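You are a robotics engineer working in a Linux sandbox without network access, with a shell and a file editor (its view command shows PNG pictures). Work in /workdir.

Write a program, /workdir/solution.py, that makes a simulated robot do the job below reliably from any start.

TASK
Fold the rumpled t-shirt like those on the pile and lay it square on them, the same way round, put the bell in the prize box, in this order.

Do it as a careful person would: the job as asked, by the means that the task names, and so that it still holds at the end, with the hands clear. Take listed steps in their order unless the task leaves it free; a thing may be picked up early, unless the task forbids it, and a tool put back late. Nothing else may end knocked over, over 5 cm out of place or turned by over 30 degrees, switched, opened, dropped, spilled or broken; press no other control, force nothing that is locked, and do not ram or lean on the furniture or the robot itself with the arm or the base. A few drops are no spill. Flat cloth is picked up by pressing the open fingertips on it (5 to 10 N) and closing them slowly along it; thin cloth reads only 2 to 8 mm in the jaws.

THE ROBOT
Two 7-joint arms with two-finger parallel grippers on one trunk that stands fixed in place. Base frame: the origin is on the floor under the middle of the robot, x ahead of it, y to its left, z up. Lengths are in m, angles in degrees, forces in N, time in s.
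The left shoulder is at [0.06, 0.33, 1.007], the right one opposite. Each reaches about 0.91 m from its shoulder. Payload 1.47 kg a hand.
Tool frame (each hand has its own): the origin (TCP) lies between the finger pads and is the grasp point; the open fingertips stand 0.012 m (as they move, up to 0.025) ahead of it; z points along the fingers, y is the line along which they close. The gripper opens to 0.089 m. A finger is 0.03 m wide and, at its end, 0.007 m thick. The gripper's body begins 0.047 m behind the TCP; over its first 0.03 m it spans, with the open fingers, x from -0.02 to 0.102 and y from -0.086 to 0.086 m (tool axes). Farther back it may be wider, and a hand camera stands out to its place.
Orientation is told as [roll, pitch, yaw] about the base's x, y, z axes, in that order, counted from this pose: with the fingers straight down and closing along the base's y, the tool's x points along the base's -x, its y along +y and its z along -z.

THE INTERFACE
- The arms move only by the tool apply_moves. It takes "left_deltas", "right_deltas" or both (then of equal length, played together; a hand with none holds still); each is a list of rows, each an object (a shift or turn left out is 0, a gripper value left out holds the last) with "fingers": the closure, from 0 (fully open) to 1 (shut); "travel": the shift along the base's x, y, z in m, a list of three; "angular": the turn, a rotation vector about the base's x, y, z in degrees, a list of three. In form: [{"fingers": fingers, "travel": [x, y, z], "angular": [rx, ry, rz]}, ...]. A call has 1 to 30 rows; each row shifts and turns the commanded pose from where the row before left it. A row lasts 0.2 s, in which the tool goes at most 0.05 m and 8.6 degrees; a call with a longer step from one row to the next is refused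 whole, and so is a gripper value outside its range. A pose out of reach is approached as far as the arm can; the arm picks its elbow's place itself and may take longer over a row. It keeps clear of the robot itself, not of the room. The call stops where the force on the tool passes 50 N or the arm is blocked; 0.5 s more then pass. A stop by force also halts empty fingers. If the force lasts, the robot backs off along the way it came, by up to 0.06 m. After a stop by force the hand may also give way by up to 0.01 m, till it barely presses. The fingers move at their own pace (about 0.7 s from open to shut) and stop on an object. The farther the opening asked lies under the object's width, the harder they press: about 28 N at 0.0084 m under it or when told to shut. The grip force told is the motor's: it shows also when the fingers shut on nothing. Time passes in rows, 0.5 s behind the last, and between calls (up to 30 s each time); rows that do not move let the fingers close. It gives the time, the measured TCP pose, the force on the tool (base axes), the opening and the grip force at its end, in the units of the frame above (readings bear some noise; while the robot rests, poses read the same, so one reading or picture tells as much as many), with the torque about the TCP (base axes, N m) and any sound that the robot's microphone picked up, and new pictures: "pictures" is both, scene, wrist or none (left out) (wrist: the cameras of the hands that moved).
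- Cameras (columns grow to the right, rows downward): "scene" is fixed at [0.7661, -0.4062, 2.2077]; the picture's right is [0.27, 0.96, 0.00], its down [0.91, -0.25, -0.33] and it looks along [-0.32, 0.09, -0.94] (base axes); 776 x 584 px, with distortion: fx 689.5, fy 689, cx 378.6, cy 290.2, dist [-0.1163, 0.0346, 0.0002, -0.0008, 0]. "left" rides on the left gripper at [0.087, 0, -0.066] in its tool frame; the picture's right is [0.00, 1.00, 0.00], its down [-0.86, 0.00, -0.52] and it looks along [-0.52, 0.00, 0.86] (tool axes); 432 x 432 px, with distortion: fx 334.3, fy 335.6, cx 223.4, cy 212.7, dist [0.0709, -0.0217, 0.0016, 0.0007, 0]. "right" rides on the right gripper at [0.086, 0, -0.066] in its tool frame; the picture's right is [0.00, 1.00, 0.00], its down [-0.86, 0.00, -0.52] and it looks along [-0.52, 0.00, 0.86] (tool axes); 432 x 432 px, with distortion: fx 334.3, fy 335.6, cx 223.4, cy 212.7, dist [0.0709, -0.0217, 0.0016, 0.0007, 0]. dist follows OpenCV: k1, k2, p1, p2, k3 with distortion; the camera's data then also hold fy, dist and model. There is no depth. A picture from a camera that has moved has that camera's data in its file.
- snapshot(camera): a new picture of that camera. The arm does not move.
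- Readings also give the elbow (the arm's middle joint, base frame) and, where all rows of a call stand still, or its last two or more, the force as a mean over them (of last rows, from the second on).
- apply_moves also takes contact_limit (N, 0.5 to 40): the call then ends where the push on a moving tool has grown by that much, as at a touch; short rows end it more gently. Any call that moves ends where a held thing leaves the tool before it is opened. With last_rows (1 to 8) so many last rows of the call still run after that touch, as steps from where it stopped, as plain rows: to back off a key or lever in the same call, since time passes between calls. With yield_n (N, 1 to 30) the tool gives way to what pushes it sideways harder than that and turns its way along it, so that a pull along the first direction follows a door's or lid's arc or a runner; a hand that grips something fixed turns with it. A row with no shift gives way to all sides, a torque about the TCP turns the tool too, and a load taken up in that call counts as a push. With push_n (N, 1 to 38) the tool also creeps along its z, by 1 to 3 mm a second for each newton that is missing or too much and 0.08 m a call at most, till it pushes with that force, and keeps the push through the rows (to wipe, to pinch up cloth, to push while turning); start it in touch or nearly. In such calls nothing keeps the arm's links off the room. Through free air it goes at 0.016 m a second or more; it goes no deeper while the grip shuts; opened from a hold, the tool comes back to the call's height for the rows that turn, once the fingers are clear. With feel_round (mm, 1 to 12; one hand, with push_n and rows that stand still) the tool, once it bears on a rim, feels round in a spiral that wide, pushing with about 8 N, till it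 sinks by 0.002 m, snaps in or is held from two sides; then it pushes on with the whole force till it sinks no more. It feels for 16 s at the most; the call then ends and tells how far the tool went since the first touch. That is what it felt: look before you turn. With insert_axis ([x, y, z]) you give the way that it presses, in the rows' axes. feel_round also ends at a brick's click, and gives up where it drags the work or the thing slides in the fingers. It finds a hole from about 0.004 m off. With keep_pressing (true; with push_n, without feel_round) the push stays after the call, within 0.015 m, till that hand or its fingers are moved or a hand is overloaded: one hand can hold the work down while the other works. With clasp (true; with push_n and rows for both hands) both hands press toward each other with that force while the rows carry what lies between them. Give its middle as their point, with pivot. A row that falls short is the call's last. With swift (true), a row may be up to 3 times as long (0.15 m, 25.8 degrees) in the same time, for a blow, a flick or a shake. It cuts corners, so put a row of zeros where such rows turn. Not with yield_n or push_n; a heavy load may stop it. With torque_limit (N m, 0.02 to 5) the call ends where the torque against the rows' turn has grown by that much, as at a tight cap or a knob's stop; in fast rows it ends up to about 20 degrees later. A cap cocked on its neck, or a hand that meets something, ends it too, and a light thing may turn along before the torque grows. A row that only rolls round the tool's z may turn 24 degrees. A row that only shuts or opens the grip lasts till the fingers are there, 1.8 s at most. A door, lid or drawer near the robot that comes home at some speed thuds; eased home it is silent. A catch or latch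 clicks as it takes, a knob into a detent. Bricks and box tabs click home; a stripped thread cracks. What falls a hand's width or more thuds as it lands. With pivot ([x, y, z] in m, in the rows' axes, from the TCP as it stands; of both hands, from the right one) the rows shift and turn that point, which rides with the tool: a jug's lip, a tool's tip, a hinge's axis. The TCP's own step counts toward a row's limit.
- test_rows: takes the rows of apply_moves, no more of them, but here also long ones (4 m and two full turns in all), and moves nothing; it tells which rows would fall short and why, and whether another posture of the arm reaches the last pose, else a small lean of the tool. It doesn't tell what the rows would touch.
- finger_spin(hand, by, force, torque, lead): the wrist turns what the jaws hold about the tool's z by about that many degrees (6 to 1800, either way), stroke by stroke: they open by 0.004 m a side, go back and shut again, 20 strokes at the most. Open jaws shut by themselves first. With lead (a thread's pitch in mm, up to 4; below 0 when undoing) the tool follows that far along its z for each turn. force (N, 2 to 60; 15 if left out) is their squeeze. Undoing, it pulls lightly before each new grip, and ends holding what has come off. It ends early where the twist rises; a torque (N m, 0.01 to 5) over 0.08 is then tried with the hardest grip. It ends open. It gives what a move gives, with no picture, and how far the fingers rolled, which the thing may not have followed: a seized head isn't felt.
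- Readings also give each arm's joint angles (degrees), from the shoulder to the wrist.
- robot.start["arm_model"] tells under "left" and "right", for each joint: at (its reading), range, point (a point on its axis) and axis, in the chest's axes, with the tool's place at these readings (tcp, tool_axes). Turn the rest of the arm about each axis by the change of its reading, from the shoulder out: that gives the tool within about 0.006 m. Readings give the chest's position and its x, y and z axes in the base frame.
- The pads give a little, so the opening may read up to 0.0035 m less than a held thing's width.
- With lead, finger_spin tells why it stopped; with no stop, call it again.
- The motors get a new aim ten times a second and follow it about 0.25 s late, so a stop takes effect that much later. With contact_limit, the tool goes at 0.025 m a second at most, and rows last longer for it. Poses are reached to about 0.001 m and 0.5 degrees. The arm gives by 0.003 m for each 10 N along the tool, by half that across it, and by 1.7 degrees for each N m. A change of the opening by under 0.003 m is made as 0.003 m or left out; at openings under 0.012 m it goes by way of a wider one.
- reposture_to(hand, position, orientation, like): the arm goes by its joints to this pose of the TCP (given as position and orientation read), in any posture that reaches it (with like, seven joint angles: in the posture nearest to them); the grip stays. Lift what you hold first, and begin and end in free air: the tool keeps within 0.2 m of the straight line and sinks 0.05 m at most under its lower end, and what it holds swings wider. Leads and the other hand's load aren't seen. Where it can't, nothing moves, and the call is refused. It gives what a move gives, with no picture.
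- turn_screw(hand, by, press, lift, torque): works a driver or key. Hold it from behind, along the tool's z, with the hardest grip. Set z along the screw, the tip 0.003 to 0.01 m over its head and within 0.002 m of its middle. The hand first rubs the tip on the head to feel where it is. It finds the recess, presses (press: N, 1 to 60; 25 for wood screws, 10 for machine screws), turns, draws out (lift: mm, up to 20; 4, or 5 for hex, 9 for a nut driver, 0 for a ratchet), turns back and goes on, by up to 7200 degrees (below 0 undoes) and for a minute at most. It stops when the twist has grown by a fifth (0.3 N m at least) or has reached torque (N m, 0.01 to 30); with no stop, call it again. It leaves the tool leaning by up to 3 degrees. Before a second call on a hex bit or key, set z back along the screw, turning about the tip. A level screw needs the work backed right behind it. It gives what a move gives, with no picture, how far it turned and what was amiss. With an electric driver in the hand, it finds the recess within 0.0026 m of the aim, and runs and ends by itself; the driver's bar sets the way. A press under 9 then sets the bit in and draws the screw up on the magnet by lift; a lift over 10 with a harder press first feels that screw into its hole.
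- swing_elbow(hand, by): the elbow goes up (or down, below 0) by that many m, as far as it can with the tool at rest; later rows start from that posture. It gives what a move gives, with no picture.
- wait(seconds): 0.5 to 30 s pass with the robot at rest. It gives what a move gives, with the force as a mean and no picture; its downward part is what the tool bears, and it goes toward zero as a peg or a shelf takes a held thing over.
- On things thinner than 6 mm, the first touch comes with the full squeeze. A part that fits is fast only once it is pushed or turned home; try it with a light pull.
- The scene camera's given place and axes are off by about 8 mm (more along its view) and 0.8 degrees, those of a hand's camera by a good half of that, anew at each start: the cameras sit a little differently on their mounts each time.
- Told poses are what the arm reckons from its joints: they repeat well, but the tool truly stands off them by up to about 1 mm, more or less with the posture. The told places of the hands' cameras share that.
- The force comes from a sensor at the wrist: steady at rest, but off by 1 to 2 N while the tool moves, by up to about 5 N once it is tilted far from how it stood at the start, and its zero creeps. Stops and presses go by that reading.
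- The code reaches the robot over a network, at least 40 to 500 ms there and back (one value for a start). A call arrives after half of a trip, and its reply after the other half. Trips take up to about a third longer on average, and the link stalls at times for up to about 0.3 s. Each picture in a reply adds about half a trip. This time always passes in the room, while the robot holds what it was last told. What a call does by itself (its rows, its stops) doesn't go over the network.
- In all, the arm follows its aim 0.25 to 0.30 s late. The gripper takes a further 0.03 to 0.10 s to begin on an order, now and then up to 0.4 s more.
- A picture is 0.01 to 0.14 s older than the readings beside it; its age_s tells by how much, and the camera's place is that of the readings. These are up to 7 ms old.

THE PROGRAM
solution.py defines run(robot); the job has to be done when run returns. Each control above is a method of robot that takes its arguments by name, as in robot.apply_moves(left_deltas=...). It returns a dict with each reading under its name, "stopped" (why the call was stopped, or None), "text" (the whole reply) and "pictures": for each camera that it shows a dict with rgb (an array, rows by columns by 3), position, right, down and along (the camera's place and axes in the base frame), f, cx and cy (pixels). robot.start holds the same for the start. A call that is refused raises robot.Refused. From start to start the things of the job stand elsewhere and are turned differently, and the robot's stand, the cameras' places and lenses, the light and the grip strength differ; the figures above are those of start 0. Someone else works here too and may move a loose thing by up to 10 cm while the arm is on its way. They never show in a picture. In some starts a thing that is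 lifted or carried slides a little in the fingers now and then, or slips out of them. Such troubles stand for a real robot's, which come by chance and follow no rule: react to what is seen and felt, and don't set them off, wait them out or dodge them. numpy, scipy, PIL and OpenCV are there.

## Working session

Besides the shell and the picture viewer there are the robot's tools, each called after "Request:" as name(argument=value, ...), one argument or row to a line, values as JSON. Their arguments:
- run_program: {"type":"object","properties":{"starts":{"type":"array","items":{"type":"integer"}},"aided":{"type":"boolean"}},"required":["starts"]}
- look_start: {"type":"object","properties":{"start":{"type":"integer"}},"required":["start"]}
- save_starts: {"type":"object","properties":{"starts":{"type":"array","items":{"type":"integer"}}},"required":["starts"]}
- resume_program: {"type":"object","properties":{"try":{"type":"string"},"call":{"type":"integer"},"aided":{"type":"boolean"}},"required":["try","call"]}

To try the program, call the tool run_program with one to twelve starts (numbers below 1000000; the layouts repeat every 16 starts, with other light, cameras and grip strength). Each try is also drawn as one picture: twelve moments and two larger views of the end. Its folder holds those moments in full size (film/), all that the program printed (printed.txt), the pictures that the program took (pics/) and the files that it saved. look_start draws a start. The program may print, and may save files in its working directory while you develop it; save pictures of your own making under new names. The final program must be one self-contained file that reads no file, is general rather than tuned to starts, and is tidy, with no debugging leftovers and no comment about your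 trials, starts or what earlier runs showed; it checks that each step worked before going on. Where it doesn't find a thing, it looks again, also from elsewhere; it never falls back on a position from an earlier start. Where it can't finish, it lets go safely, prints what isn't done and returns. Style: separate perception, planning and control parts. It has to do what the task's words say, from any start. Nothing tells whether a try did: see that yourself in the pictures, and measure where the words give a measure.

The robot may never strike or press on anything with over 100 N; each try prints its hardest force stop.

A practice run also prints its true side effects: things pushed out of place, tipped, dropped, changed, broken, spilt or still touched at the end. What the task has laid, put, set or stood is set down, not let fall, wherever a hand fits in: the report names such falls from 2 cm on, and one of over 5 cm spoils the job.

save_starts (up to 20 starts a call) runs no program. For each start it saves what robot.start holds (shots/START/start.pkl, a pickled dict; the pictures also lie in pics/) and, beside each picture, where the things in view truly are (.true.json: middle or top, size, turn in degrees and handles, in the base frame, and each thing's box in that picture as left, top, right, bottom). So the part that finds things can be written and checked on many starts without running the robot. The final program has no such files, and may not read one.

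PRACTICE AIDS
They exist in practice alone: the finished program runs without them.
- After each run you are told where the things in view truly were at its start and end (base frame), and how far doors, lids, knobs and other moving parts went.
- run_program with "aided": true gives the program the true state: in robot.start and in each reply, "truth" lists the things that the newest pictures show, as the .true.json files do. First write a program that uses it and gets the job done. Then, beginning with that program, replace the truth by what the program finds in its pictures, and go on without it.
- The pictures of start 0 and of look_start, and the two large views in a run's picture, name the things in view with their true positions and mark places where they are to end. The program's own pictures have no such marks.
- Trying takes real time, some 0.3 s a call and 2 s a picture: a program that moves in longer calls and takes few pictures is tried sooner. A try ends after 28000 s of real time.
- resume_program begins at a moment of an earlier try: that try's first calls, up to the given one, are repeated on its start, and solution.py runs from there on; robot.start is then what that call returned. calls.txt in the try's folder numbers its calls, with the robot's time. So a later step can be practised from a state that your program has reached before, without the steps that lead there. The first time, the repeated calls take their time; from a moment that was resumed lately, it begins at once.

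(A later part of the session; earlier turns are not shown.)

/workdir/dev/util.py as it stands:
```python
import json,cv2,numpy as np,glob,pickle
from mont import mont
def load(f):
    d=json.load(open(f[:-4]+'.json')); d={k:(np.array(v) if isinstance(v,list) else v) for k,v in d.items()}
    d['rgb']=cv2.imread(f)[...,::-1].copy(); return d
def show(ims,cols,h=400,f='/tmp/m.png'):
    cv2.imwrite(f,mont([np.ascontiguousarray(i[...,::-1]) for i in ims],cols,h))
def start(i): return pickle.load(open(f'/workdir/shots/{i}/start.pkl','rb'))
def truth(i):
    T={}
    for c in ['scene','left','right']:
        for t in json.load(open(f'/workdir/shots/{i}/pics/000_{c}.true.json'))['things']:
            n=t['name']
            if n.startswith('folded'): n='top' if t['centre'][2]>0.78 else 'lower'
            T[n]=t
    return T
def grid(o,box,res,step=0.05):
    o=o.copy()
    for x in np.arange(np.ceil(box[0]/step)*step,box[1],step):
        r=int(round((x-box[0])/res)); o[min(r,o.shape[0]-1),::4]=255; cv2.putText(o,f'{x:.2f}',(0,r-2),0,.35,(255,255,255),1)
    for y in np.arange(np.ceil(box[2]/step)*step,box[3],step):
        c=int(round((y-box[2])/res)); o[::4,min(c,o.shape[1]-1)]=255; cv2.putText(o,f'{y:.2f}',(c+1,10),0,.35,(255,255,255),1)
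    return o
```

```bash
cd /workdir/dev; cat src/5_task.py
```

```text
# ----------------------------------------------------------------------------
# The job
# ----------------------------------------------------------------------------

LOOKOUTS = np.array([(0.55, -0.3), (0.5, -0.7), (0.6, 0.15), (0.6, 0.6), (0.3, -0.1), (0.3, -0.6)])
MOST_SHIRT_STEPS = 26
MOST_BELL_TRIES = 6


class Job:
    """Looks, chooses a step, has it carried out, and looks again."""

    def __init__(self, robot):
        self.arms = Arms(robot)
        self.camera_errors = {hand: np.zeros(2) for hand in HANDS}
        self.clear = np.zeros(GRID_SHAPE, bool)
        self.pile = self.pile_home = self.shirt_place = None

    def view(self, camera, z):
        """A new picture of a camera; it also renews the map of where the table is clear."""
        view = TopView(self.arms.picture(camera), z, camera in HANDS, self.camera_errors.get(camera, (0, 0)))
        clear = view.table()
        for mask in view.garments():
            clear |= grown(mask, 0.012)
        renewed = view.seen if camera in HANDS or not self.clear.any() else False
        self.clear = np.where(renewed, clear, self.clear)
        return view

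    def look(self, place, z=TABLE_Z + 0.008, height=0.6, turn=0.0, hand=None):
        hand = hand or nearer_hand(place)
        self.arms.make_way(hand)
        self.arms.travel({hand: look_pose(hand, place, height, turn)}, FULL_OPENING)
        return self.view(hand, z)

    def search(self, name, spot, z):
        """What spot finds in the scene camera's picture, or else from one lookout after another."""
        self.arms.park()
        found = spot(self.view("scene", z))
        for place in LOOKOUTS:
            if found is None:
                found = spot(self.look(place, z))
        if found is None:
            raise Trouble(f"the {name} is nowhere to be seen")
        return found

    def calibrate(self, hand, place):
        views = [self.look(place, turn=turn, hand=hand) for turn in (40 * SIDE[hand], -40 * SIDE[hand])]
        self.camera_errors[hand] += camera_error(views, place)

    def survey(self):
        place = self.search("pile", spot_pile, TABLE_Z + 0.02)
        hand = nearer_hand(place)
        self.calibrate(hand, place)
        self.pile = self.pile_home = find_pile(self.view(hand, TABLE_Z), place)
        self.shirt_place = self.search("t-shirt", lambda view: spot_shirt(view, self.pile), TABLE_Z + 0.02)
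        self.calibrate(HANDS[hand == "left"], self.shirt_place)

    def free_table(self):
        board = cell_mask(self.pile.board.to_world(rectangle(self.pile.board_size)))
        return ~opened(~self.clear | board, 0.007)

    def look_at_shirt(self):
        for height in (0.64, 0.7):
            view = self.look(self.shirt_place, height=height)
            if loose_garment(view, self.pile) is None:
                view = self.look(self.search("t-shirt", lambda v: spot_shirt(v, self.pile), view.z), height=height)
            mask = loose_garment(view, self.pile)
            if mask is None:
                raise Trouble("the t-shirt is not where it seemed to be")
            shirt = Shirt(view, mask)
            self.shirt_place = shirt.middle
            if shirt.whole:
                break
        return shirt

    def carry_out(self, hold, opening, **options):
        if len(hold.tracks) == 1:
            self.arms.make_way(*hold.tracks)
        else:
            self.arms.park()
        print("   hold", round(float(hold.cost), 2), {h: np.round(t[[0, -3, -1]], 2).tolist() for h, t in hold.tracks.items()})  # DEV
        lift_and_lay(self.arms, hold, opening, **options)
        self.shirt_place = np.mean([track[[-3, -1], :2] for track in hold.tracks.values()], axis=(0, 1))

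    def spread(self, step, shirt):
        hold = plan_spreading(step, shirt, signed_depth(self.free_table()))
        two_hands = len(hold.tracks) == 2
        self.carry_out(hold, 0.04 if two_hands else 0.06, taut=two_hands, pace=BRISK)

    def fold_first_side(self, shirt):
        nearer = 1 if heading(shirt.frame.angle + 90)[0] < 0 else -1
        near, far = (plan_first_crease(shirt, side, self.pile, self.free_table()) for side in (nearer, -nearer))
        self.carry_out(near if near.cost < far.cost + 1 else far, 2 * PLEAT)

    def fold_second_side(self, shirt):
        points = second_crease_grips(shirt)
        out = heading(bearing(points[1] - points[0]) - 90 * shirt.folded[0])
        holds = [plan_second_crease(dict(zip(hands, points[:, None])), out[None])[0] for hands in (HANDS, HANDS[::-1])]
        self.carry_out(min(holds, key=lambda hold: hold.cost), 2 * PLEAT, draw=-PLEAT * out)

    def slide_pile(self, shift):
        self.arms.make_way(nearer_hand(self.pile.board.origin))
        place = self.pile.frame.origin + (0, shift)
        slide_board(self.arms, self.pile, shift)
        self.pile = find_pile(self.look(place), place)
        print("   pile", self.pile)  # DEV

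    def fold_onto_pile(self, shirt):
        grips = half_fold_grips(shirt)
        piles = Frame(self.pile.frame.origin[None], np.array([self.pile.frame.angle]))
        self.carry_out(plan_half_fold(grips, piles, self.pile.size)[0], 0.05, pace=GENTLE)
        view = self.look(self.pile.frame.origin, PILE_Z + 0.01, height=0.5)

    def stack_shirt(self):
        done = []
        for _ in range(MOST_SHIRT_STEPS):
            try:
                shirt = self.look_at_shirt()
                step = next_step(shirt, done)
                print("STEP", step, "match", round(shirt.match, 3), shirt.folded, shirt.face_up, shirt.whole, shirt.frame.origin.round(3), round(shirt.frame.angle), length(shirt.corners(3) - np.roll(shirt.corners(3), 1, 0)).round(3))  # DEV
                if _ >= DEV_STEPS and step not in ("stack", "second side"): return False  # DEV
                if step == "stack":
                    shift = plan_pile_shift(self.pile)
                    if shift:
                        self.slide_pile(shift)
                    self.fold_onto_pile(shirt)
                    return True
                elif step == "second side":
                    self.fold_second_side(shirt)
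                elif step == "first side":
                    self.fold_first_side(shirt)
                else:
                    self.spread(step, shirt)
                done.append(step)
            except Trouble as trouble:
                print(f"Trying again: {trouble}.")
                let_go(self.arms)
        return False

    def slide_pile_home(self):
        for _ in range(3):
            shift = self.pile_home.board.origin[1] - self.pile.board.origin[1]
            if abs(shift) < 0.01:
                return True
            self.slide_pile(shift)
        return False

    def look_down(self, hand, pose, z):
        """The view from an upright hand some way above a pose."""
        self.arms.make_way(hand)
        self.arms.travel({hand: pose}, FULL_OPENING)
        return self.view(hand, z)

    def box_bell(self):
        table = grown(hull_of(opened(self.clear, 0.03)), 0.03)
        for _ in range(MOST_BELL_TRIES + 1):
            try:
                place = self.search("prize box", find_box, RIM_Z)[0].origin
                bell = self.search("bell", lambda view: find_bell(view, table), BELL_Z)
                hand = nearer_hand(place)
                over_box = make_pose(at_height(place, RIM_Z + 0.2), outward(hand, place))
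                view = self.look_down(hand, over_box, RIM_Z)
                box = find_box(view)
                if box is None:
                    raise Trouble("the prize box is not where it seemed to be")
                inside = cell_mask(box[0].to_world(rectangle(box[1] - 0.03)))
                if find_bell(view.at(BELL_Z), inside) is not None:
                    return True
                target = plan_box_place(hand, view, box)
                grasp = make_pose(at_height(bell, BELL_Z), outward(hand, bell))
                for _ in range(2):
                    view = self.look_down(hand, grasp, BELL_Z)
                    bell = find_bell(view, table)
                    if bell is None:
                        raise Trouble("the bell is not where it was")
                    grasp = plan_bell_grasp(hand, view, bell)
                    print("   bell", grasp.round(3), target.round(3))  # DEV
                self.arms.travel({hand: grasp})
                pick_up(self.arms, hand, grasp)
                set_down(self.arms, hand, target)
                if find_bell(self.look_down(hand, over_box, BELL_Z), inside) is not None:
                    return True
            except Trouble as trouble:
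                print(f"Trying again: {trouble}.")
                let_go(self.arms)
        return False


DEV_STEPS = 7  # DEV


def run(robot):
    job = Job(robot)
    job.survey()
    print("   pile", job.pile)  # DEV
    if job.stack_shirt():
        job.slide_pile_home()
        job.box_bell()
    job.arms.park()
    job.arms.picture("scene")  # DEV
```

```bash
cd /workdir/dev; cat src/2_see.py
```

```text
# ----------------------------------------------------------------------------
# Perception
# ----------------------------------------------------------------------------

CELL = 0.002
GRID_ORIGIN = np.array([0.1, -1.1])
GRID_SHAPE = (550, 1100)             # rows run along +x, columns along +y
TABLE_TINT = np.array([0.82, 1.0, 0.86])


def cell_places(mask):
    return np.argwhere(mask) * CELL + GRID_ORIGIN


def cell_mask(corners):
    outline = np.round((corners - GRID_ORIGIN) / CELL)[:, ::-1].astype(np.int32)
    return cv2.fillPoly(np.zeros(GRID_SHAPE, np.uint8), [outline], 1) > 0


def sample(grid, xy):
    """The values of a grid at places on the table."""
    index = np.moveaxis((xy - GRID_ORIGIN) / CELL, -1, 0)
    return ndimage.map_coordinates(grid, index, output=float, order=1, mode="nearest")


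def depth_inside(mask):
    return cv2.distanceTransform(mask.astype(np.uint8), cv2.DIST_L2, 5) * CELL


def signed_depth(mask):
    return depth_inside(mask) - depth_inside(~mask)


def grown(mask, by):
    return depth_inside(~mask) <= by


def opened(mask, radius):
    return grown(depth_inside(mask) > radius, radius)


def blobs(mask, least_area):
    """The connected parts of a mask, holes filled, largest first."""
    labels, _ = ndimage.label(mask)
    areas = np.bincount(labels.ravel())[1:] * CELL ** 2
    return [ndimage.binary_fill_holes(labels == i + 1)
            for i in np.argsort(-areas) if areas[i] >= least_area]


def bounding_box(points):
    """The frame at the middle of the smallest rectangle round the points, and its size."""
    middle, size, angle = cv2.minAreaRect((points * 1000).astype(np.float32))
    return Frame(np.array(middle) / 1000, angle), np.array(size) / 1000


def pixel_of(picture, points):
    """Where points, given from the camera's place, show in its picture."""
    seen = points @ np.array([picture["right"], picture["down"], picture["along"]]).T
    depth = np.maximum(seen[..., 2], 1e-3)
    x, y = seen[..., 0] / depth, seen[..., 1] / depth
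    k1, k2, p1, p2, k3 = picture.get("dist", np.zeros(5))
    r2 = np.minimum(x * x + y * y, 1.5)
    gain = 1 + r2 * (k1 + r2 * (k2 + r2 * k3))
    column = (x * gain + 2 * p1 * x * y + p2 * (r2 + 2 * x * x)) * picture["f"]
    row = (y * gain + p1 * (r2 + 2 * y * y) + 2 * p2 * x * y) * picture.get("fy", picture["f"])
    pixels = vector(column + picture["cx"], row + picture["cy"])
    pixels[r2 >= 1.5] = -10
    return pixels.astype(np.float32)


def clear_of_fingers(shape):
    """The part of a hand camera's picture that its open fingers leave free."""
    clear = np.ones(shape, np.uint8)
    finger = np.array([(0.0, 0.71), (0.05, 0.62), (0.22, 0.62), (0.28, 0.85), (0.23, 1.0), (0.0, 1.0)])
    for outline in (finger, finger * [-1, 1] + [1, 0]):
        cv2.fillPoly(clear, [(outline * shape[::-1]).astype(np.int32)], 0)
    return clear


class TopView:
    """A picture redrawn on a level plane, its colours balanced on the green table."""

    def __init__(self, picture, z, from_hand=True, error=(0.0, 0.0)):
        self.picture, self.z, self.from_hand, self.error = picture, z, from_hand, error
        self.eye = picture["position"] - np.array(error) @ [picture["right"], picture["down"]]
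        places = np.moveaxis(np.indices(GRID_SHAPE), 0, -1) * CELL + GRID_ORIGIN
        pixels = pixel_of(picture, at_height(places, z) - self.eye)
        rgb = cv2.GaussianBlur(np.asarray(picture["rgb"], np.float32), (0, 0), 0.7) + 2.0
        clear = clear_of_fingers(rgb.shape[:2]) if from_hand else np.ones(rgb.shape[:2], np.uint8)
        self.seen = cv2.remap(clear, pixels, None, cv2.INTER_NEAREST) > 0
        rgb = cv2.remap(rgb, pixels, None, cv2.INTER_LINEAR, borderMode=cv2.BORDER_REPLICATE)
        r, g, b = np.moveaxis(rgb, -1, 0)
        greenish = self.seen & (g * g > 1.15 * r * b) & (r < 1.1 * g) & (b > 0.55 * g) & (g > 25)
        table = np.median(rgb[greenish], axis=0) if greenish.any() else 128 * TABLE_TINT
        self.rgb = (rgb * TABLE_TINT / table).astype(np.float32)

    def at(self, z):
        return TopView(self.picture, z, self.from_hand, self.error)

    def table(self):
        r, g, b = np.moveaxis(cv2.GaussianBlur(self.rgb, (0, 0), 1.0), -1, 0)
        return self.seen & (g * g > 1.18 * r * b) & (r < 0.96 * g) & (r > 0.65 * g) & (b > 0.68 * g) & (g > 0.25)

    def yellow(self):
        r, g, b = np.moveaxis(self.rgb, -1, 0)
        return self.seen & (b < 0.48 * g) & (r > 0.8 * g) & (r < 1.7 * g) & (r > 0.25)

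    def blue(self):
        r, g, b = np.moveaxis(self.rgb, -1, 0)
        return self.seen & (b > 1.2 * g) & (b > 1.6 * r)

    def red(self):
        r, g, _ = np.moveaxis(self.rgb, -1, 0)
        return self.seen & (r > 2.0 * g) & (r > 0.4)

    def wood(self):
        r, g, b = np.moveaxis(self.rgb, -1, 0)
        return opened(self.seen & (r > 0.98 * g) & (b > 0.52 * g) & (b < 0.84 * g) & (g > 0.5), 0.008)

    def garments(self, region=True):
        return blobs(opened(self.yellow() & region, 0.004), 0.012)


def camera_error(views, place):
    """How far a hand's camera is off, along its picture's right and down.

    The views look straight down from one point, turned against each other: the
    error turns with the camera, while the garment at the place stays put.
    """
    middles = [hull_places(garment_near(view, place)).mean(axis=0) for view in views]
    axes = [np.array([view.picture["right"][:2], view.picture["down"][:2]]).T for view in views]
    error = np.linalg.solve(axes[0] - axes[1], middles[0] - middles[1])
    return error if length(error) < 0.025 else np.zeros(2)


def hull_of(mask):
    hull = cv2.convexHull(cv2.findNonZero(mask.astype(np.uint8)))
    return cv2.fillConvexPoly(np.zeros(mask.shape, np.uint8), hull, 1) > 0


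def hull_places(mask):
    return cell_places(hull_of(mask))


def garment_near(view, place, within=0.15):
    found = [(length(cell_places(mask) - place).min(), i, mask) for i, mask in enumerate(view.garments())]
    if not found or min(found)[0] > within:
        raise Trouble("no shirt is in view where one was expected")
    return min(found)[2]


def ink_places(view, mask):
    """Where the print on a shirt's front shows."""
    _, g, b = np.moveaxis(view.rgb, -1, 0)
    inner = depth_inside(mask) > 0.012
    return cell_places(inner & (b / g > np.median((b / g)[mask]) + 0.14) & (b > 0.9 * np.median(b[mask])))


@dataclass
class Pile:
    """The folded shirts and their board; u points toward the collars."""
    frame: Frame
    size: np.ndarray
    board: Frame
    board_size: np.ndarray


def box_along(points, toward):
    """The bounding box, with u along whichever of its axes lies nearest to a bearing."""
    frame, size = bounding_box(points)
    quarters = int(round(wrap(toward - frame.angle) / 90))
    return Frame(frame.origin, wrap(frame.angle + 90 * quarters)), np.roll(size, quarters)


def find_pile(view, place):
    top = view.at(PILE_Z - 0.012)
    mask = hull_of(garment_near(top, place))
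    points, ink = cell_places(mask), ink_places(top, mask)
    if len(ink) < 50:
        raise Trouble("the print on the pile is not to be seen")
    low = view.at(BOARD_Z)
    labels, _ = ndimage.label(opened(low.seen & ~low.table(), 0.03))
    base = labels == np.bincount(labels[mask]).argmax()
    board, board_size = box_along(cell_places(base), bearing(points.mean(axis=0) - ink.mean(axis=0)))
    local = board.to_local(points)
    least, most = local.min(axis=0), local.max(axis=0)
    return Pile(Frame(board.to_world((least + most) / 2), board.angle), most - least, board, board_size)


def pattern_points(folded, spacing=0.008):
    """Points that cover the flat shirt with the given sides (+1, -1) folded under."""
    outline = (np.r_[SHIRT_HALF, SHIRT_HALF[-2::-1] * [1, -1]] * 1000).astype(np.float32)
    grid = itertools.product(np.arange(spacing / 2, 0.5, spacing), np.arange(-31.5, 32) * spacing)
    return np.array([(u, v) for u, v in grid if all(side * v < STRIP_WIDTH / 2 for side in folded)
                     and cv2.pointPolygonTest(outline, (u * 1000, v * 1000), False) > 0]), spacing ** 2


class Shirt:
    """The loose shirt as it lies, and the flat pattern that fits it best.

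    Its frame starts in the middle of the hem, with u toward the collar.
    """
    PRINT_MIDDLE = (0.3, 0.0)

    def __init__(self, view, mask):
        self.mask, self.points = mask, cell_places(mask)
        self.middle = self.points.mean(axis=0)
        self.whole = bool(view.seen[grown(mask, 0.006)].all())
        self.depth, self.ink = signed_depth(mask), ink_places(view, mask)
        self.match, self.folded, self.frame = max(map(self.fit, [(), (1,), (-1,), (1, -1)]), key=lambda f: f[0])
        self.local = self.frame.to_local(self.points)
        on_chest = length(self.frame.to_local(self.ink) - self.PRINT_MIDDLE) < 0.09
        self.face_up = on_chest.sum() > 150

    def fit(self, folded):
        pattern, point_area = pattern_points(folded)
        centre = pattern.mean(axis=0)
        both = len(pattern) * point_area + len(self.points) * CELL ** 2

        def frame_of(guess):
            return Frame(Frame(self.middle + guess[:2] / 200, guess[2]).to_world(-centre), guess[2])

        def overlap(guess):
            inside = np.clip(sample(self.depth, frame_of(guess).to_world(pattern)) / 0.012 + 0.5, 0, 1)
            return inside.sum() * point_area / (both - inside.sum() * point_area)

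        def print_off(guess):
            if len(self.ink) < 150:
                return 0.0
            return length(frame_of(guess).to_world(self.PRINT_MIDDLE) - np.median(self.ink, axis=0))

        first = max(vector(0, 0, np.arange(-180, 180, 6)), key=lambda g: overlap(g) - 0.5 * print_off(g))
        best = optimize.minimize(lambda g: -overlap(g), first, method="Nelder-Mead",
                                 options={"initial_simplex": first + 2 * np.eye(4, 3), "xatol": 0.1})
        return -best.fun, folded, frame_of(best.x)

    def ends_at(self, v):
        """The u of the hem and of the top edge on a line along the shirt."""
        u = self.local[np.abs(self.local[:, 1] - v) < 0.003, 0]
        return (u.min(), u.max()) if len(u) else (0.0, 0.0)

    def side_line(self, side, first, last):
        """The v of a side's edge as a linear function of u, fitted between two heights."""
        heights = np.linspace(first, last, 20)
        edge = [side * (side * self.local[np.abs(self.local[:, 0] - u) < 0.003, 1]).max(initial=0)
                for u in heights]
        return np.poly1d(np.polyfit(heights, edge, 1))

    def collar_v(self):
        """The middle of the collar, from the notch that it makes in the top edge."""
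        across = np.linspace(-0.078, 0.078, 40)
        notch = np.interp(np.abs(across), SHIRT_HALF[:3:-1, 1], SHIRT_HALF[:3:-1, 0])
        places = np.arange(-0.12, 0.12, 0.002)
        top = [self.ends_at(v)[1] for v in places]

        def misfit(shift):
            rest = np.interp(across + shift, places, top) - notch
            return np.abs(rest - np.polyval(np.polyfit(across, rest, 1), across)).mean()

        return min(np.linspace(-0.04, 0.04, 81), key=misfit)

    def corners(self, count):
        """So many points of the outline, as far from each other as can be."""
        hull = cv2.convexHull((self.points * 1000).astype(np.float32))[:, 0] / 1000
        sets = np.array(list(itertools.combinations(hull, count)), float)
        return sets[length(sets - np.roll(sets, 1, axis=1)).prod(axis=1).argmax()]

    def loose_end(self):
        """The point that sticks out farthest from the bulk of the cloth."""
        bulk = opened(self.mask, min(0.05, 0.8 * self.depth.max()))
        return self.points[depth_inside(~bulk)[self.mask].argmax()]

    def bite(self, tip, size):
        """The middle of the cloth within some distance of a tip."""
        return self.points[length(self.points - tip) < size].mean(axis=0)


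def disc_mean(mask, inner, outer):
    radius = length(np.moveaxis(np.indices((41, 41)) - 20, 0, -1)) * CELL
    kernel = np.clip((outer - radius) / CELL + 0.5, 0, 1) * (radius >= inner)
    return cv2.filter2D(mask.astype(np.float32), -1, (kernel / kernel.sum()).astype(np.float32))


def bell_colours(view):
    """Masks of the brass dome's colour, and of that or the black underside's."""
    r, g, b = np.moveaxis(view.rgb, -1, 0)
    brass = view.seen & (b < 0.56 * g) & (r > 0.9 * g) & (r < 2.0 * g)
    return brass, brass | view.seen & (g < 0.5) & (r > 0.88 * g) & (r < 1.6 * g)


def find_bell(view, region):
    """The middle of the round brass or black spot of the bell's size, or None."""
    scores = [disc_mean(mask, 0, BELL_RADIUS) - disc_mean(mask | ~view.seen, BELL_RADIUS, 0.032)
              for mask in bell_colours(view)]
    score = np.maximum(scores[0], scores[1] - 0.1) * region
    if score.max() < 0.55:
        return None
    labels, _ = ndimage.label(score > score.max() - 0.08)
    return cell_places(labels == labels.flat[score.argmax()]).mean(axis=0)


def find_box(view):
    """The frame and size of the blue prize box, with u along its length, or None."""
    for mask in blobs(opened(view.blue(), 0.003), 0.005):
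        frame, size = bounding_box(cell_places(mask))
        if 0.08 < size.min() and size.max() < 0.19 and view.seen[grown(mask, 0.004)].all():
            return Frame(frame.origin, frame.angle + 90 * size.argmax()), np.sort(size)[::-1]
    return None


def spot_pile(view):
    """Roughly where a well-filled yellow rectangle lies, or None."""
    for mask in view.garments():
        frame, size = bounding_box(cell_places(mask))
        if size.min() > 0.17 and size.max() < 0.3 and mask.sum() * CELL ** 2 > 0.82 * size.prod():
            return frame.origin
    return None


def loose_garment(view, pile):
    """The mask of the largest garment that is not on the pile's board, or None."""
    board = cell_mask(pile.board.to_world(rectangle(pile.board_size)))
    return next(iter(view.garments(~board)), None)


def spot_shirt(view, pile):
    mask = loose_garment(view, pile)
    return None if mask is None else cell_places(mask).mean(axis=0)
```

```bash
cd /workdir/runs; grep -h ">>" 015_*/log.txt | sed -E 's/[0-9.\-]+/N/g' | cut -c1-230 | sort | uniq -c | sort -rn | head -20
```

```text
    142       >> stops so far: N
     80       >> left hand out of reach, approached as far as the arm can: row N (row N: joint N at its end (N is at the shoulder); short by N m and N degrees)
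     23       >> right hand out of reach, approached as far as the arm can: row N (row N: the arm is stretched; short by N m and N degrees)
     11       >> left hand out of reach, approached as far as the arm can: row N (row N: the arm is stretched; short by N m and N degrees)
      1       >> right hand out of reach, approached as far as the arm can: row N (row N: the arm would meet the other arm; short by N m and N degrees)
```

```bash
cd /workdir/runs; for s in 0 1 3; do echo "== $s"; grep -B5 -m2 "fell short" 015_start$s/log.txt | cut -c1-330; done
```

```text
== 0
  [44] lift_and_lay>pinch>travel>move t=96 rt=5 | l [0.376,-0.203,0.91] [-19,0,0] w=40.0 F=[0.2,0.0,-0.5] q=[34,36,36,79,-22,72,53] | r [0.699,-0.317,0.909] [-18,0,0] w=40.0 F=[0.3,-0.3,0.0] q=[-13,38,22,72,-14,73,27] 
  [45] carry_out>lift_and_lay>pinch>move t=98 rt=7 | l [0.374,-0.205,0.753] [-19,0,0] w=40.0 F=[0.6,0.0,-0.1] q=[35,47,32,88,-29,54,57] | r [0.702,-0.316,0.753] [-19,0,0] w=40.0 F=[0.4,-0.1,0.2] q=[-14,48,20,81,-19,54,31] 
  [46] spread>carry_out>lift_and_lay>pinch t=101 rt=17 | l [0.376,-0.206,0.743] [-19,0,0] w=4.0 F=[0.9,0.2,6.4] q=[36,48,31,88,-29,52,58] | r [0.705,-0.315,0.744] [-19,1,0] w=4.0 F=[0.5,0.9,7.3] q=[-13,49,20,82,-19,52,31] 
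  [47] spread>carry_out>lift_and_lay>move t=104 rt=30 | l [0.514,-0.098,1.126] [-42,5,10] w=4.0 F=[0.3,-0.3,-0.6] q=[43,44,22,24,-28,109,6] | r [0.733,-0.291,1.133] [-45,5,15] w=3.6 F=[0.3,0.0,-0.4] q=[-5,45,20,25,-9,97,51] 
      >> left hand out of reach, approached as far as the arm can: row 12 (row 12: the arm is stretched; short by 0.021 m and 4.0 degrees)
Trying again: the left hand fell short of its aim.
== 1
  [47] lift_and_lay>pinch>travel>move t=116 rt=4 | l [0.368,-0.007,0.911] [-22,0,0] w=39.6 F=[0.1,0.1,0.1] q=[-10,0,58,123,0,58,25] | r [0.715,-0.145,0.91] [39,0,0] w=39.6 F=[0.0,0.2,-0.3] q=[9,49,14,52,-11,80,-18] 
  [48] carry_out>lift_and_lay>pinch>move t=118 rt=8 | l [0.365,-0.008,0.753] [-21,0,0] w=39.6 F=[0.0,0.1,0.0] q=[1,24,46,130,-30,36,48] | r [0.715,-0.139,0.752] [39,0,0] w=39.6 F=[-0.1,-0.2,-0.3] q=[9,56,13,64,-12,61,-17] 
  [49] spread>carry_out>lift_and_lay>pinch t=122 rt=27 | l [0.366,-0.008,0.743] [-21,0,0] w=3.2 F=[0.9,0.3,5.7] q=[2,26,44,130,-32,35,50] | r [0.716,-0.138,0.747] [39,0,0] w=2.0 F=[-1.9,0.5,7.2] q=[9,57,13,64,-12,60,-17] 
  [50] spread>carry_out>lift_and_lay>move t=126 rt=31 | l [0.536,0.102,1.131] [-45,0,12] w=3.2 F=[-0.4,0.0,-0.2] q=[-15,15,57,76,-25,94,-6] | r [0.753,-0.126,1.122] [17,22,6] w=2.0 F=[-0.3,0.1,-0.5] q=[10,46,12,27,-3,85,1] 
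      >> right hand out of reach, approached as far as the arm can: row 12 (row 12: the arm is stretched; short by 0.01 m and 3.0 degrees)
Trying again: the left hand fell short of its aim.
== 3
  [53] spread>carry_out>lift_and_lay>set_opening t=126 rt=10 | l [0.74,0.311,0.752] [90,0,0] w=27.5 F=[0.0,0.0,-0.2] q=[-12,58,24,65,-22,62,102] | r [0.74,-0.262,0.751] [90,0,0] w=28.0 F=[0.0,0.0,0.1] q=[-2,57,14,64,-14,60,-78] 
  [54] spread>carry_out>lift_and_lay>move t=127 rt=5 | l [0.78,0.311,0.768] [90,0,-2] w=27.5 F=[0.0,-0.1,-0.3] q=[-8,66,22,47,-22,68,99] | r [0.78,-0.261,0.769] [90,0,-3] w=28.0 F=[0.1,-0.4,-0.1] q=[0,65,14,48,-14,66,-80] 
  [55] lift_and_lay>park>travel>move t=129 rt=4 | l [0.779,0.31,0.884] [90,0,-2] w=27.5 F=[0.4,-0.6,-1.1] q=[-1,70,18,18,-17,90,94] | r [0.779,-0.261,0.886] [90,0,-3] w=28.0 F=[0.2,0.0,0.2] q=[2,65,13,27,-12,86,-82] 
      >> left hand out of reach, approached as far as the arm can: row 2 (row 2: the arm is stretched; short by 0.024 m and 0.0 degrees)
      >> right hand out of reach, approached as far as the arm can: row 2 (row 2: the arm is stretched; short by 0.024 m and 0.0 degrees)
Trying again: the left hand fell short of its aim.
  [56] stack_shirt>let_go>set_opening t=131 rt=1 | l [0.779,0.31,0.886] [90,0,-2] w=59.5 F=[-0.1,0.1,0.0] q=[-1,70,18,18,-17,90,94] | r [0.779,-0.262,0.885] [90,0,-3] w=60.0 F=[0.3,-0.1,0.0] q=[2,65,13,27,-12,86,-82] 
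  [57] let_go>park>travel>move t=132 rt=2 | l [0.778,0.311,0.898] [90,0,-3] w=59.5 F=[-0.1,0.0,-0.1] q=[-2,67,18,22,-17,90,95] | r [0.777,-0.262,0.897] [90,0,-3] w=60.0 F=[0.3,-0.4,-0.1] q=[3,68,12,20,-12,90,-82] 
      >> left hand out of reach, approached as far as the arm can: row 1 (row 1: the arm is stretched; short by 0.013 m and 0.0 degrees)
      >> right hand out of reach, approached as far as the arm can: row 1 (row 1: the arm is stretched; short by 0.013 m and 0.0 degrees)
Withdrawing the hands: the left hand fell short of its aim.
```

```bash
cd /workdir/runs; grep -c "at its end" 015_*/log.txt; for s in 2 4 7 12; do echo "== $s"; grep -B4 -m1 "at its end" 015_start$s/log.txt | cut -c1-300; done; grep -B6 -A3 -m1 "meet the other" 015_*/log.txt | cut -c1-330
```

```text
015_start0/log.txt:0
015_start1/log.txt:0
015_start10/log.txt:0
015_start12/log.txt:0
015_start2/log.txt:0
015_start3/log.txt:0
015_start4/log.txt:80
015_start7/log.txt:0
== 2
== 4
Trying again: the left hand fell short of its aim.
  [106] stack_shirt>let_go>set_opening t=264 rt=2 | l [0.754,0.582,0.897] [-30,1,8] w=59.6 F=[0.4,0.1,0.5] q=[-15,64,-12,28,7,82,-51] | r [0.755,0.067,0.911] [90,11,-18] w=60.4 F=[0.3,-0.3,-0.1] q=[24,64,19,33,-18,64,-57] 
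      >> stops so far: 1
  [107] let_go>park>travel>move t=266 rt=3 | l [0.706,0.62,0.927] [-21,1,7] w=59.6 F=[0.3,-0.1,0.9] q=[-23,77,-9,-3,5,100,-45] | r [0.774,-0.123,0.934] [68,10,-15] w=60.4 F=[0.3,-0.3,0.1] q=[8,44,15,63,-15,57,-45] 
      >> left hand out of reach, approached as far as the arm can: row 3 (row 3: joint 4 at its end (1 is at the shoulder); short by 0.033 m and 5.0 degrees)
== 7
== 12
015_start4/log.txt-      >> stops so far: 1
015_start4/log.txt-  [64] stack_shirt>let_go><lambda> t=158 rt=39 | l [0.69,0.326,0.755] [0,4,-1] w=3.6 F=[-0.3,-0.3,1.0] q=[-9,41,11,92,-8,44,5] | r [0.25,0.323,0.756] [0,2,11] w=3.6 F=[0.7,-0.1,1.0] q=[48,52,34,84,-36,44,94] 
015_start4/log.txt-      >> stops so far: 1
015_start4/log.txt-  [65] stack_shirt>let_go>set_opening t=160 rt=14 | l [0.689,0.326,0.754] [0,4,-1] w=60.0 F=[0.1,-0.1,0.2] q=[-9,42,11,92,-8,44,5] | r [0.25,0.322,0.755] [0,2,10] w=59.6 F=[0.2,-0.3,-0.1] q=[48,52,34,84,-36,44,94] 
015_start4/log.txt-      >> stops so far: 1
015_start4/log.txt-  [66] let_go>park>travel>move t=162 rt=8 | l [0.69,0.326,0.908] [0,4,-1] w=60.0 F=[0.5,-0.1,0.3] q=[-10,30,12,84,-6,63,4] | r [0.249,0.322,0.882] [0,2,10] w=59.6 F=[0.3,-0.4,-0.1] q=[47,42,38,79,-28,58,89] 
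015_start4/log.txt:      >> right hand out of reach, approached as far as the arm can: row 2 (row 2: the arm would meet the other arm; short by 0.028 m and 0.0 degrees)
015_start4/log.txt-      >> stops so far: 1
015_start4/log.txt-Withdrawing the hands: the left hand fell short of its aim.
015_start4/log.txt-  [67] let_go>park>travel>move t=164 rt=2 | l [0.228,0.692,1.078] [65,0,0] w=60.0 F=[0.5,-0.4,0.9] q=[-44,-16,-18,110,-5,85,4] 
```

```bash
cd /workdir; python3 -c "
import pickle,glob,numpy as np
s=pickle.load(open(sorted(glob.glob('shots/*/start.pkl'))[0],'rb'))
import pprint
pprint.pprint(s['arm_model'],width=200)
"; cat dev/lib.py dev/fake.py dev/plantest.py; ls dev
```

```text
{'left': {'at': [25.07, 11.35, 17.6, 96.92, -3.56, 72.42, -136.46],
          'axis': [[0.0, 0.0, -1.0], [0.4238, 0.9058, 0.0], [-0.1783, 0.0834, -0.9804], [0.6725, 0.7377, -0.0595], [-0.6916, 0.655, 0.3044], [0.6875, 0.7261, -0.0004], [0.002, -0.0014, 1.0]],
          'point': [[0.06, 0.33, 0.0], [0.06, 0.33, 0.0], [0.1122, 0.3056, 0.2873], [0.15, 0.2704, 0.2774], [0.4073, 0.0334, 0.2468], [0.4073, 0.0334, 0.2468], [0.4623, -0.0187, 0.1497]],
          'range': [[-175.0, 175.0], [-116.0, 118.0], [-175.0, 175.0], [-3.0, 181.0], [-175.0, 175.0], [-95.0, 178.0], [-175.0, 175.0]],
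          'slides': [False, False, False, False, False, False, False],
          'tcp': [0.462, -0.0185, -0.0001],
          'tool_axes': [[-1.0, -0.0019, 0.002], [-0.0018, 1.0, 0.0014], [-0.002, 0.0014, -1.0]]},
 'right': {'at': [-87.49, -15.19, -1.16, 120.73, -0.25, 74.43, 91.45],
           'axis': [[0.0, 0.0, 1.0], [0.999, 0.0439, 0.0], [-0.0115, 0.2618, 0.9651], [0.9997, 0.0243, 0.0053], [0.0248, -0.9631, -0.268], [0.9997, 0.0254, 0.0012], [0.0012, -0.0003, -1.0]],
           'point': [[0.06, -0.33, 0.0], [0.06, -0.33, 0.0], [0.0566, -0.2533, 0.2828], [0.0578, -0.304, 0.2965], [0.0664, -0.6546, 0.2794], [0.0664, -0.6546, 0.2794], [0.0685, -0.7306, 0.1824]],
           'range': [[-175.0, 175.0], [-116.0, 118.0], [-175.0, 175.0], [-3.0, 181.0], [-175.0, 175.0], [-95.0, 178.0], [-175.0, 175.0]],
           'slides': [False, False, False, False, False, False, False],
           'tcp': [0.0686, -0.7306, 0.0326],
           'tool_axes': [[-1.0, -0.0002, -0.0012], [-0.0002, 1.0, -0.0003], [0.0012, -0.0003, -1.0]]}}
import glob,sys,os
sys.path.insert(0,'/workdir/dev')
for _f in sorted(glob.glob('/workdir/dev/src/[1-5]_*.py')): exec(compile(open(_f).read(),_f,'exec'))
from util import *
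def pics(d,cam): return sorted(f for f in glob.glob(f'{d}/pics/*_{cam}.png') if '/000_' not in f)
def img(v): return np.clip(v.rgb*110*v.seen[...,None],0,255).astype(np.uint8)
def px(xy): return tuple(int(round(a)) for a in ((np.asarray(xy)[:2]-GRID_ORIGIN)/CELL)[::-1])
def crop(im,c,h):
    x,y=px(c); n=int(h/CELL); im=np.pad(im,((n,n),(n,n),(0,0))); return im[y:y+2*n,x:x+2*n][::-1,::-1].copy()
def outline(im,m,col):
    cv2.drawContours(im,cv2.findContours(m.astype(np.uint8),cv2.RETR_LIST,cv2.CHAIN_APPROX_NONE)[0],-1,col,1); return im
def poly(im,p,col,closed=True): cv2.polylines(im,[np.array([px(q) for q in p])],closed,col,1); return im
def dot(im,p,col,r=2): cv2.circle(im,px(p),r,col,-1 if r<4 else 1); return im
def label(im,t): cv2.putText(im,t,(2,10),0,.35,(255,255,255),1); return im
np.set_printoptions(precision=3,suppress=True,linewidth=170)
# kinematic stand-in robot that shows a fixed top view; catches Python errors before a real run
exec(open('/workdir/dev/lib.py').read())
def texture(f,z=TABLE_Z+.008):
    v=TopView(load(f'/workdir/runs/{f}.png'),z); return img(v),grown(v.garments()[0],.004)
base=TopView(load(pics('/workdir/runs/013_start19','scene')[0]),TABLE_Z+.02,False); BG=img(base); BG[~base.seen]=(90,110,95); BG[:,480:780][70:420]=(90,110,95)
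STATES=[texture(f) for f in ['013_start19/pics/007_left','004_start3/pics/016_right','004_start3/pics/031_left','005_start3/pics/052_left','006_start3/pics/052_left','007_start3/pics/072_left','008_start3/pics/084_left']]
class Fake:
    class Refused(Exception): pass
    def __init__(s):
        s.start=start(3); s.r=dict(s.start); s.k=0; s.cams=s.start['pictures']; s.t=0
    def apply_moves(s,**kw):
        r=dict(s.r,stopped=None)
        for h in HANDS:
            rows=kw.get(h+'_deltas')
            if not rows: continue
            assert len(rows)<=30; json.dumps(rows); n=len(rows)
            p=np.array(r[h+'_position']); R=Rotation.from_euler('xyz',r[h+'_orientation'],degrees=True)
            for w in rows:
                k=3 if kw.get('swift') else 1
                assert length(np.array(w.get('travel',[0,0,0])))<=.05*k and length(np.array(w.get('angular',[0,0,0])))<=8.6*k
                p=p+w.get('travel',0); R=Rotation.from_rotvec(w.get('angular',[0,0,0]),degrees=True)*R
                if 'fingers' in w: r[h+'_width']=max(.003 if s.k<7 else .043,(1-w['fingers'])*.0887)
            r[h+'_position']=p.tolist(); r[h+'_orientation']=R.as_euler('xyz',degrees=True).tolist(); r[h+'_gripper_force']=20
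            r[h+'_joint angles']=[0]*6+[SIDE[h]*wrap(bearing(R.as_matrix()[:,1])+90-outward(h,p))]
        s.t+=n*.2+.8
        if kw.get('push_n'): s.k+=1
        s.r=r; return r
    def snapshot(s,camera):
        p=dict(s.cams[camera])
        if camera!='scene':
            R=Rotation.from_euler('xyz',s.r[camera+'_orientation'],degrees=True).as_matrix()*[-1,1,-1]
            p.update(position=s.r[camera+'_position']+R@[.087,0,-.066],right=R@[0,1,0],down=R@[-.857,0,-.515],along=R@[-.515,0,.857])
        T=BG.copy()
        if s.k<7: im,m=STATES[s.k]; T[m]=im[m]
        H,W=p['rgb'].shape[:2]; g=np.stack(np.meshgrid(np.arange(W),np.arange(H)),-1).astype(float)
        n=cv2.undistortPoints(g.reshape(-1,1,2),np.array([[p['f'],0,p['cx']],[0,p['fy'],p['cy']],[0,0,1]]),np.array(p['dist'],float)).reshape(-1,2)
        d=np.c_[n,np.ones(len(n))]@np.array([p['right'],p['down'],p['along']]); w=p['position']+d*((.76-p['position'][2])/d[:,2:])
        p['rgb']=cv2.remap(T,((w[:,:2]-GRID_ORIGIN)/CELL)[:,::-1].reshape(H,W,2).astype(np.float32),None,cv2.INTER_LINEAR)
        return {'pictures':{camera:p}}
MOST_BELL_TRIES=0
F=Fake(); run(F); print('sim time',F.t); A=Arms(F); A.readings=F.r; let_go(A)
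exec(open('/workdir/dev/lib.py').read())
import time
LAY={0:(.554,-.728,2),1:(.6,-.35,0),2:(.607,-.656,1),3:(.548,-.402,3),4:(.554,-.111,6),5:(.545,-.489,4),6:(.555,-.64,2),7:(.656,-.419,-1),8:(.6,-.55,0),9:(.555,-.314,5),10:(.647,-.306,3),11:(.547,-.365,4),12:(.601,-.248,0),13:(.646,-.409,4),14:(.651,-.323,3),15:(.604,-.245,1)}
def fmt(H): return ' | '.join(h[0]+' '+' '.join(f'({t[k,0]:.2f},{t[k,1]:.2f};{t[k,3]:.0f},{t[k,4]:.0f},{t[k,5]:.0f})' for k in (0,len(t)-3,-1)) for h,t in sorted(H.tracks.items()))+f' c={H.cost:.2f}'
v=TopView(load('/workdir/runs/006_start3/pics/052_left.png'),TABLE_Z+.008); S=Shirt(v,v.garments()[0]); S0=S.frame
ims=[]; ALL={}
for i in map(int,sys.argv[2:] or LAY):
    x,y,a=LAY[i]; xf=x-.335
    B=Frame(np.array([x,y]),a); P=Pile(Frame(B.origin-[.006,.003],a),np.array([.238,.212]),B,np.array([.255,.243]))
    free=cell_mask(np.array([(xf,-1.1),(xf,y+.92),(xf+.8,y+.92),(xf+.8,-1.1)]))&~cell_mask(B.to_world(rectangle(P.board_size)))&~cell_mask(np.array([(xf,y-.1),(xf,y+.24),(xf+.17,y+.2),(xf+.17,y-.1)]))
    room=signed_depth(free); t=time.time()
    H1=plan_lay({'left':np.array([x+.23,y+.75])},.56,.13,90,room); e=H1.tracks['left'][-1,:2]; d=unit(e-H1.tracks['left'][-2,:2])
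    H2=plan_lay(by_hand([e,e-.52*d]),.36,.27,0,room); l,r=H2.tracks['left'][-1,:2],H2.tracks['right'][-1,:2]; F=Frame(l,bearing(r-l)).to_world((.34,-.34))
    H3=plan_lay(dict(left=F,right=r),.49,.26,180,room); l,r=H3.tracks['left'][-1,:2],H3.tracks['right'][-1,:2]
    ang=bearing(l-r)-10; S.frame=Frame(Frame(r,ang).to_world((-.015,-.16)),ang)
    [plan_first_crease(S,sd,P,free) for sd in (1,-1)]; sd=min((1,-1),key=lambda k:DEBUG[k]['total']-.5*k); DEBUG.update(DEBUG[sd]); print(sd,round(DEBUG[1]['total'],1),round(DEBUG[-1]['total'],1),end=' ')
    print(i,LAY[i],'slid',DEBUG['slid'][1].round(2),'site',DEBUG['site'].to_world((.24,0)),DEBUG['site'].angle,np.array([H.cost for H in (H1,H2,H3)]),np.array(DEBUG['costs']),round(time.time()-t,1))
    ALL[i]=[H.tracks for H in (H1,H2,H3,*DEBUG['holds'])]
    if sys.argv[1]=='v':
        for H in (H1,H2,H3,*DEBUG['holds']): print('    ',fmt(H))
    im=np.dstack([free*np.uint8(70)]*3)
    for H,c in ((H1,(255,0,0)),(H2,(0,255,0)),(H3,(90,90,255))):
        for tr in H.tracks.values(): poly(im,tr[2:],c,False); dot(im,tr[-1],c)
    poly(im,DEBUG['site'].to_world(rectangle((.48,.19))+[.24,0]),(255,255,0)); poly(im,B.to_world(rectangle(P.board_size))+DEBUG['slid'],(255,255,255))
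    ims.append(label(crop(im,(.62,0),.7)[130:-90],str(i)))
pickle.dump(ALL,open('/tmp/holds.pkl','wb'))
show(ims,4,260)
base.py
e1.py
e2.py
e3.py
e4.py
e5.py
e6.py
e7.py
e8.py
e9.py
fake.py
last.sh
lib.py
mk.sh
mont.py
ort.py
plantest.py
prim.py
rv.py
src
util.py
vis.py
```

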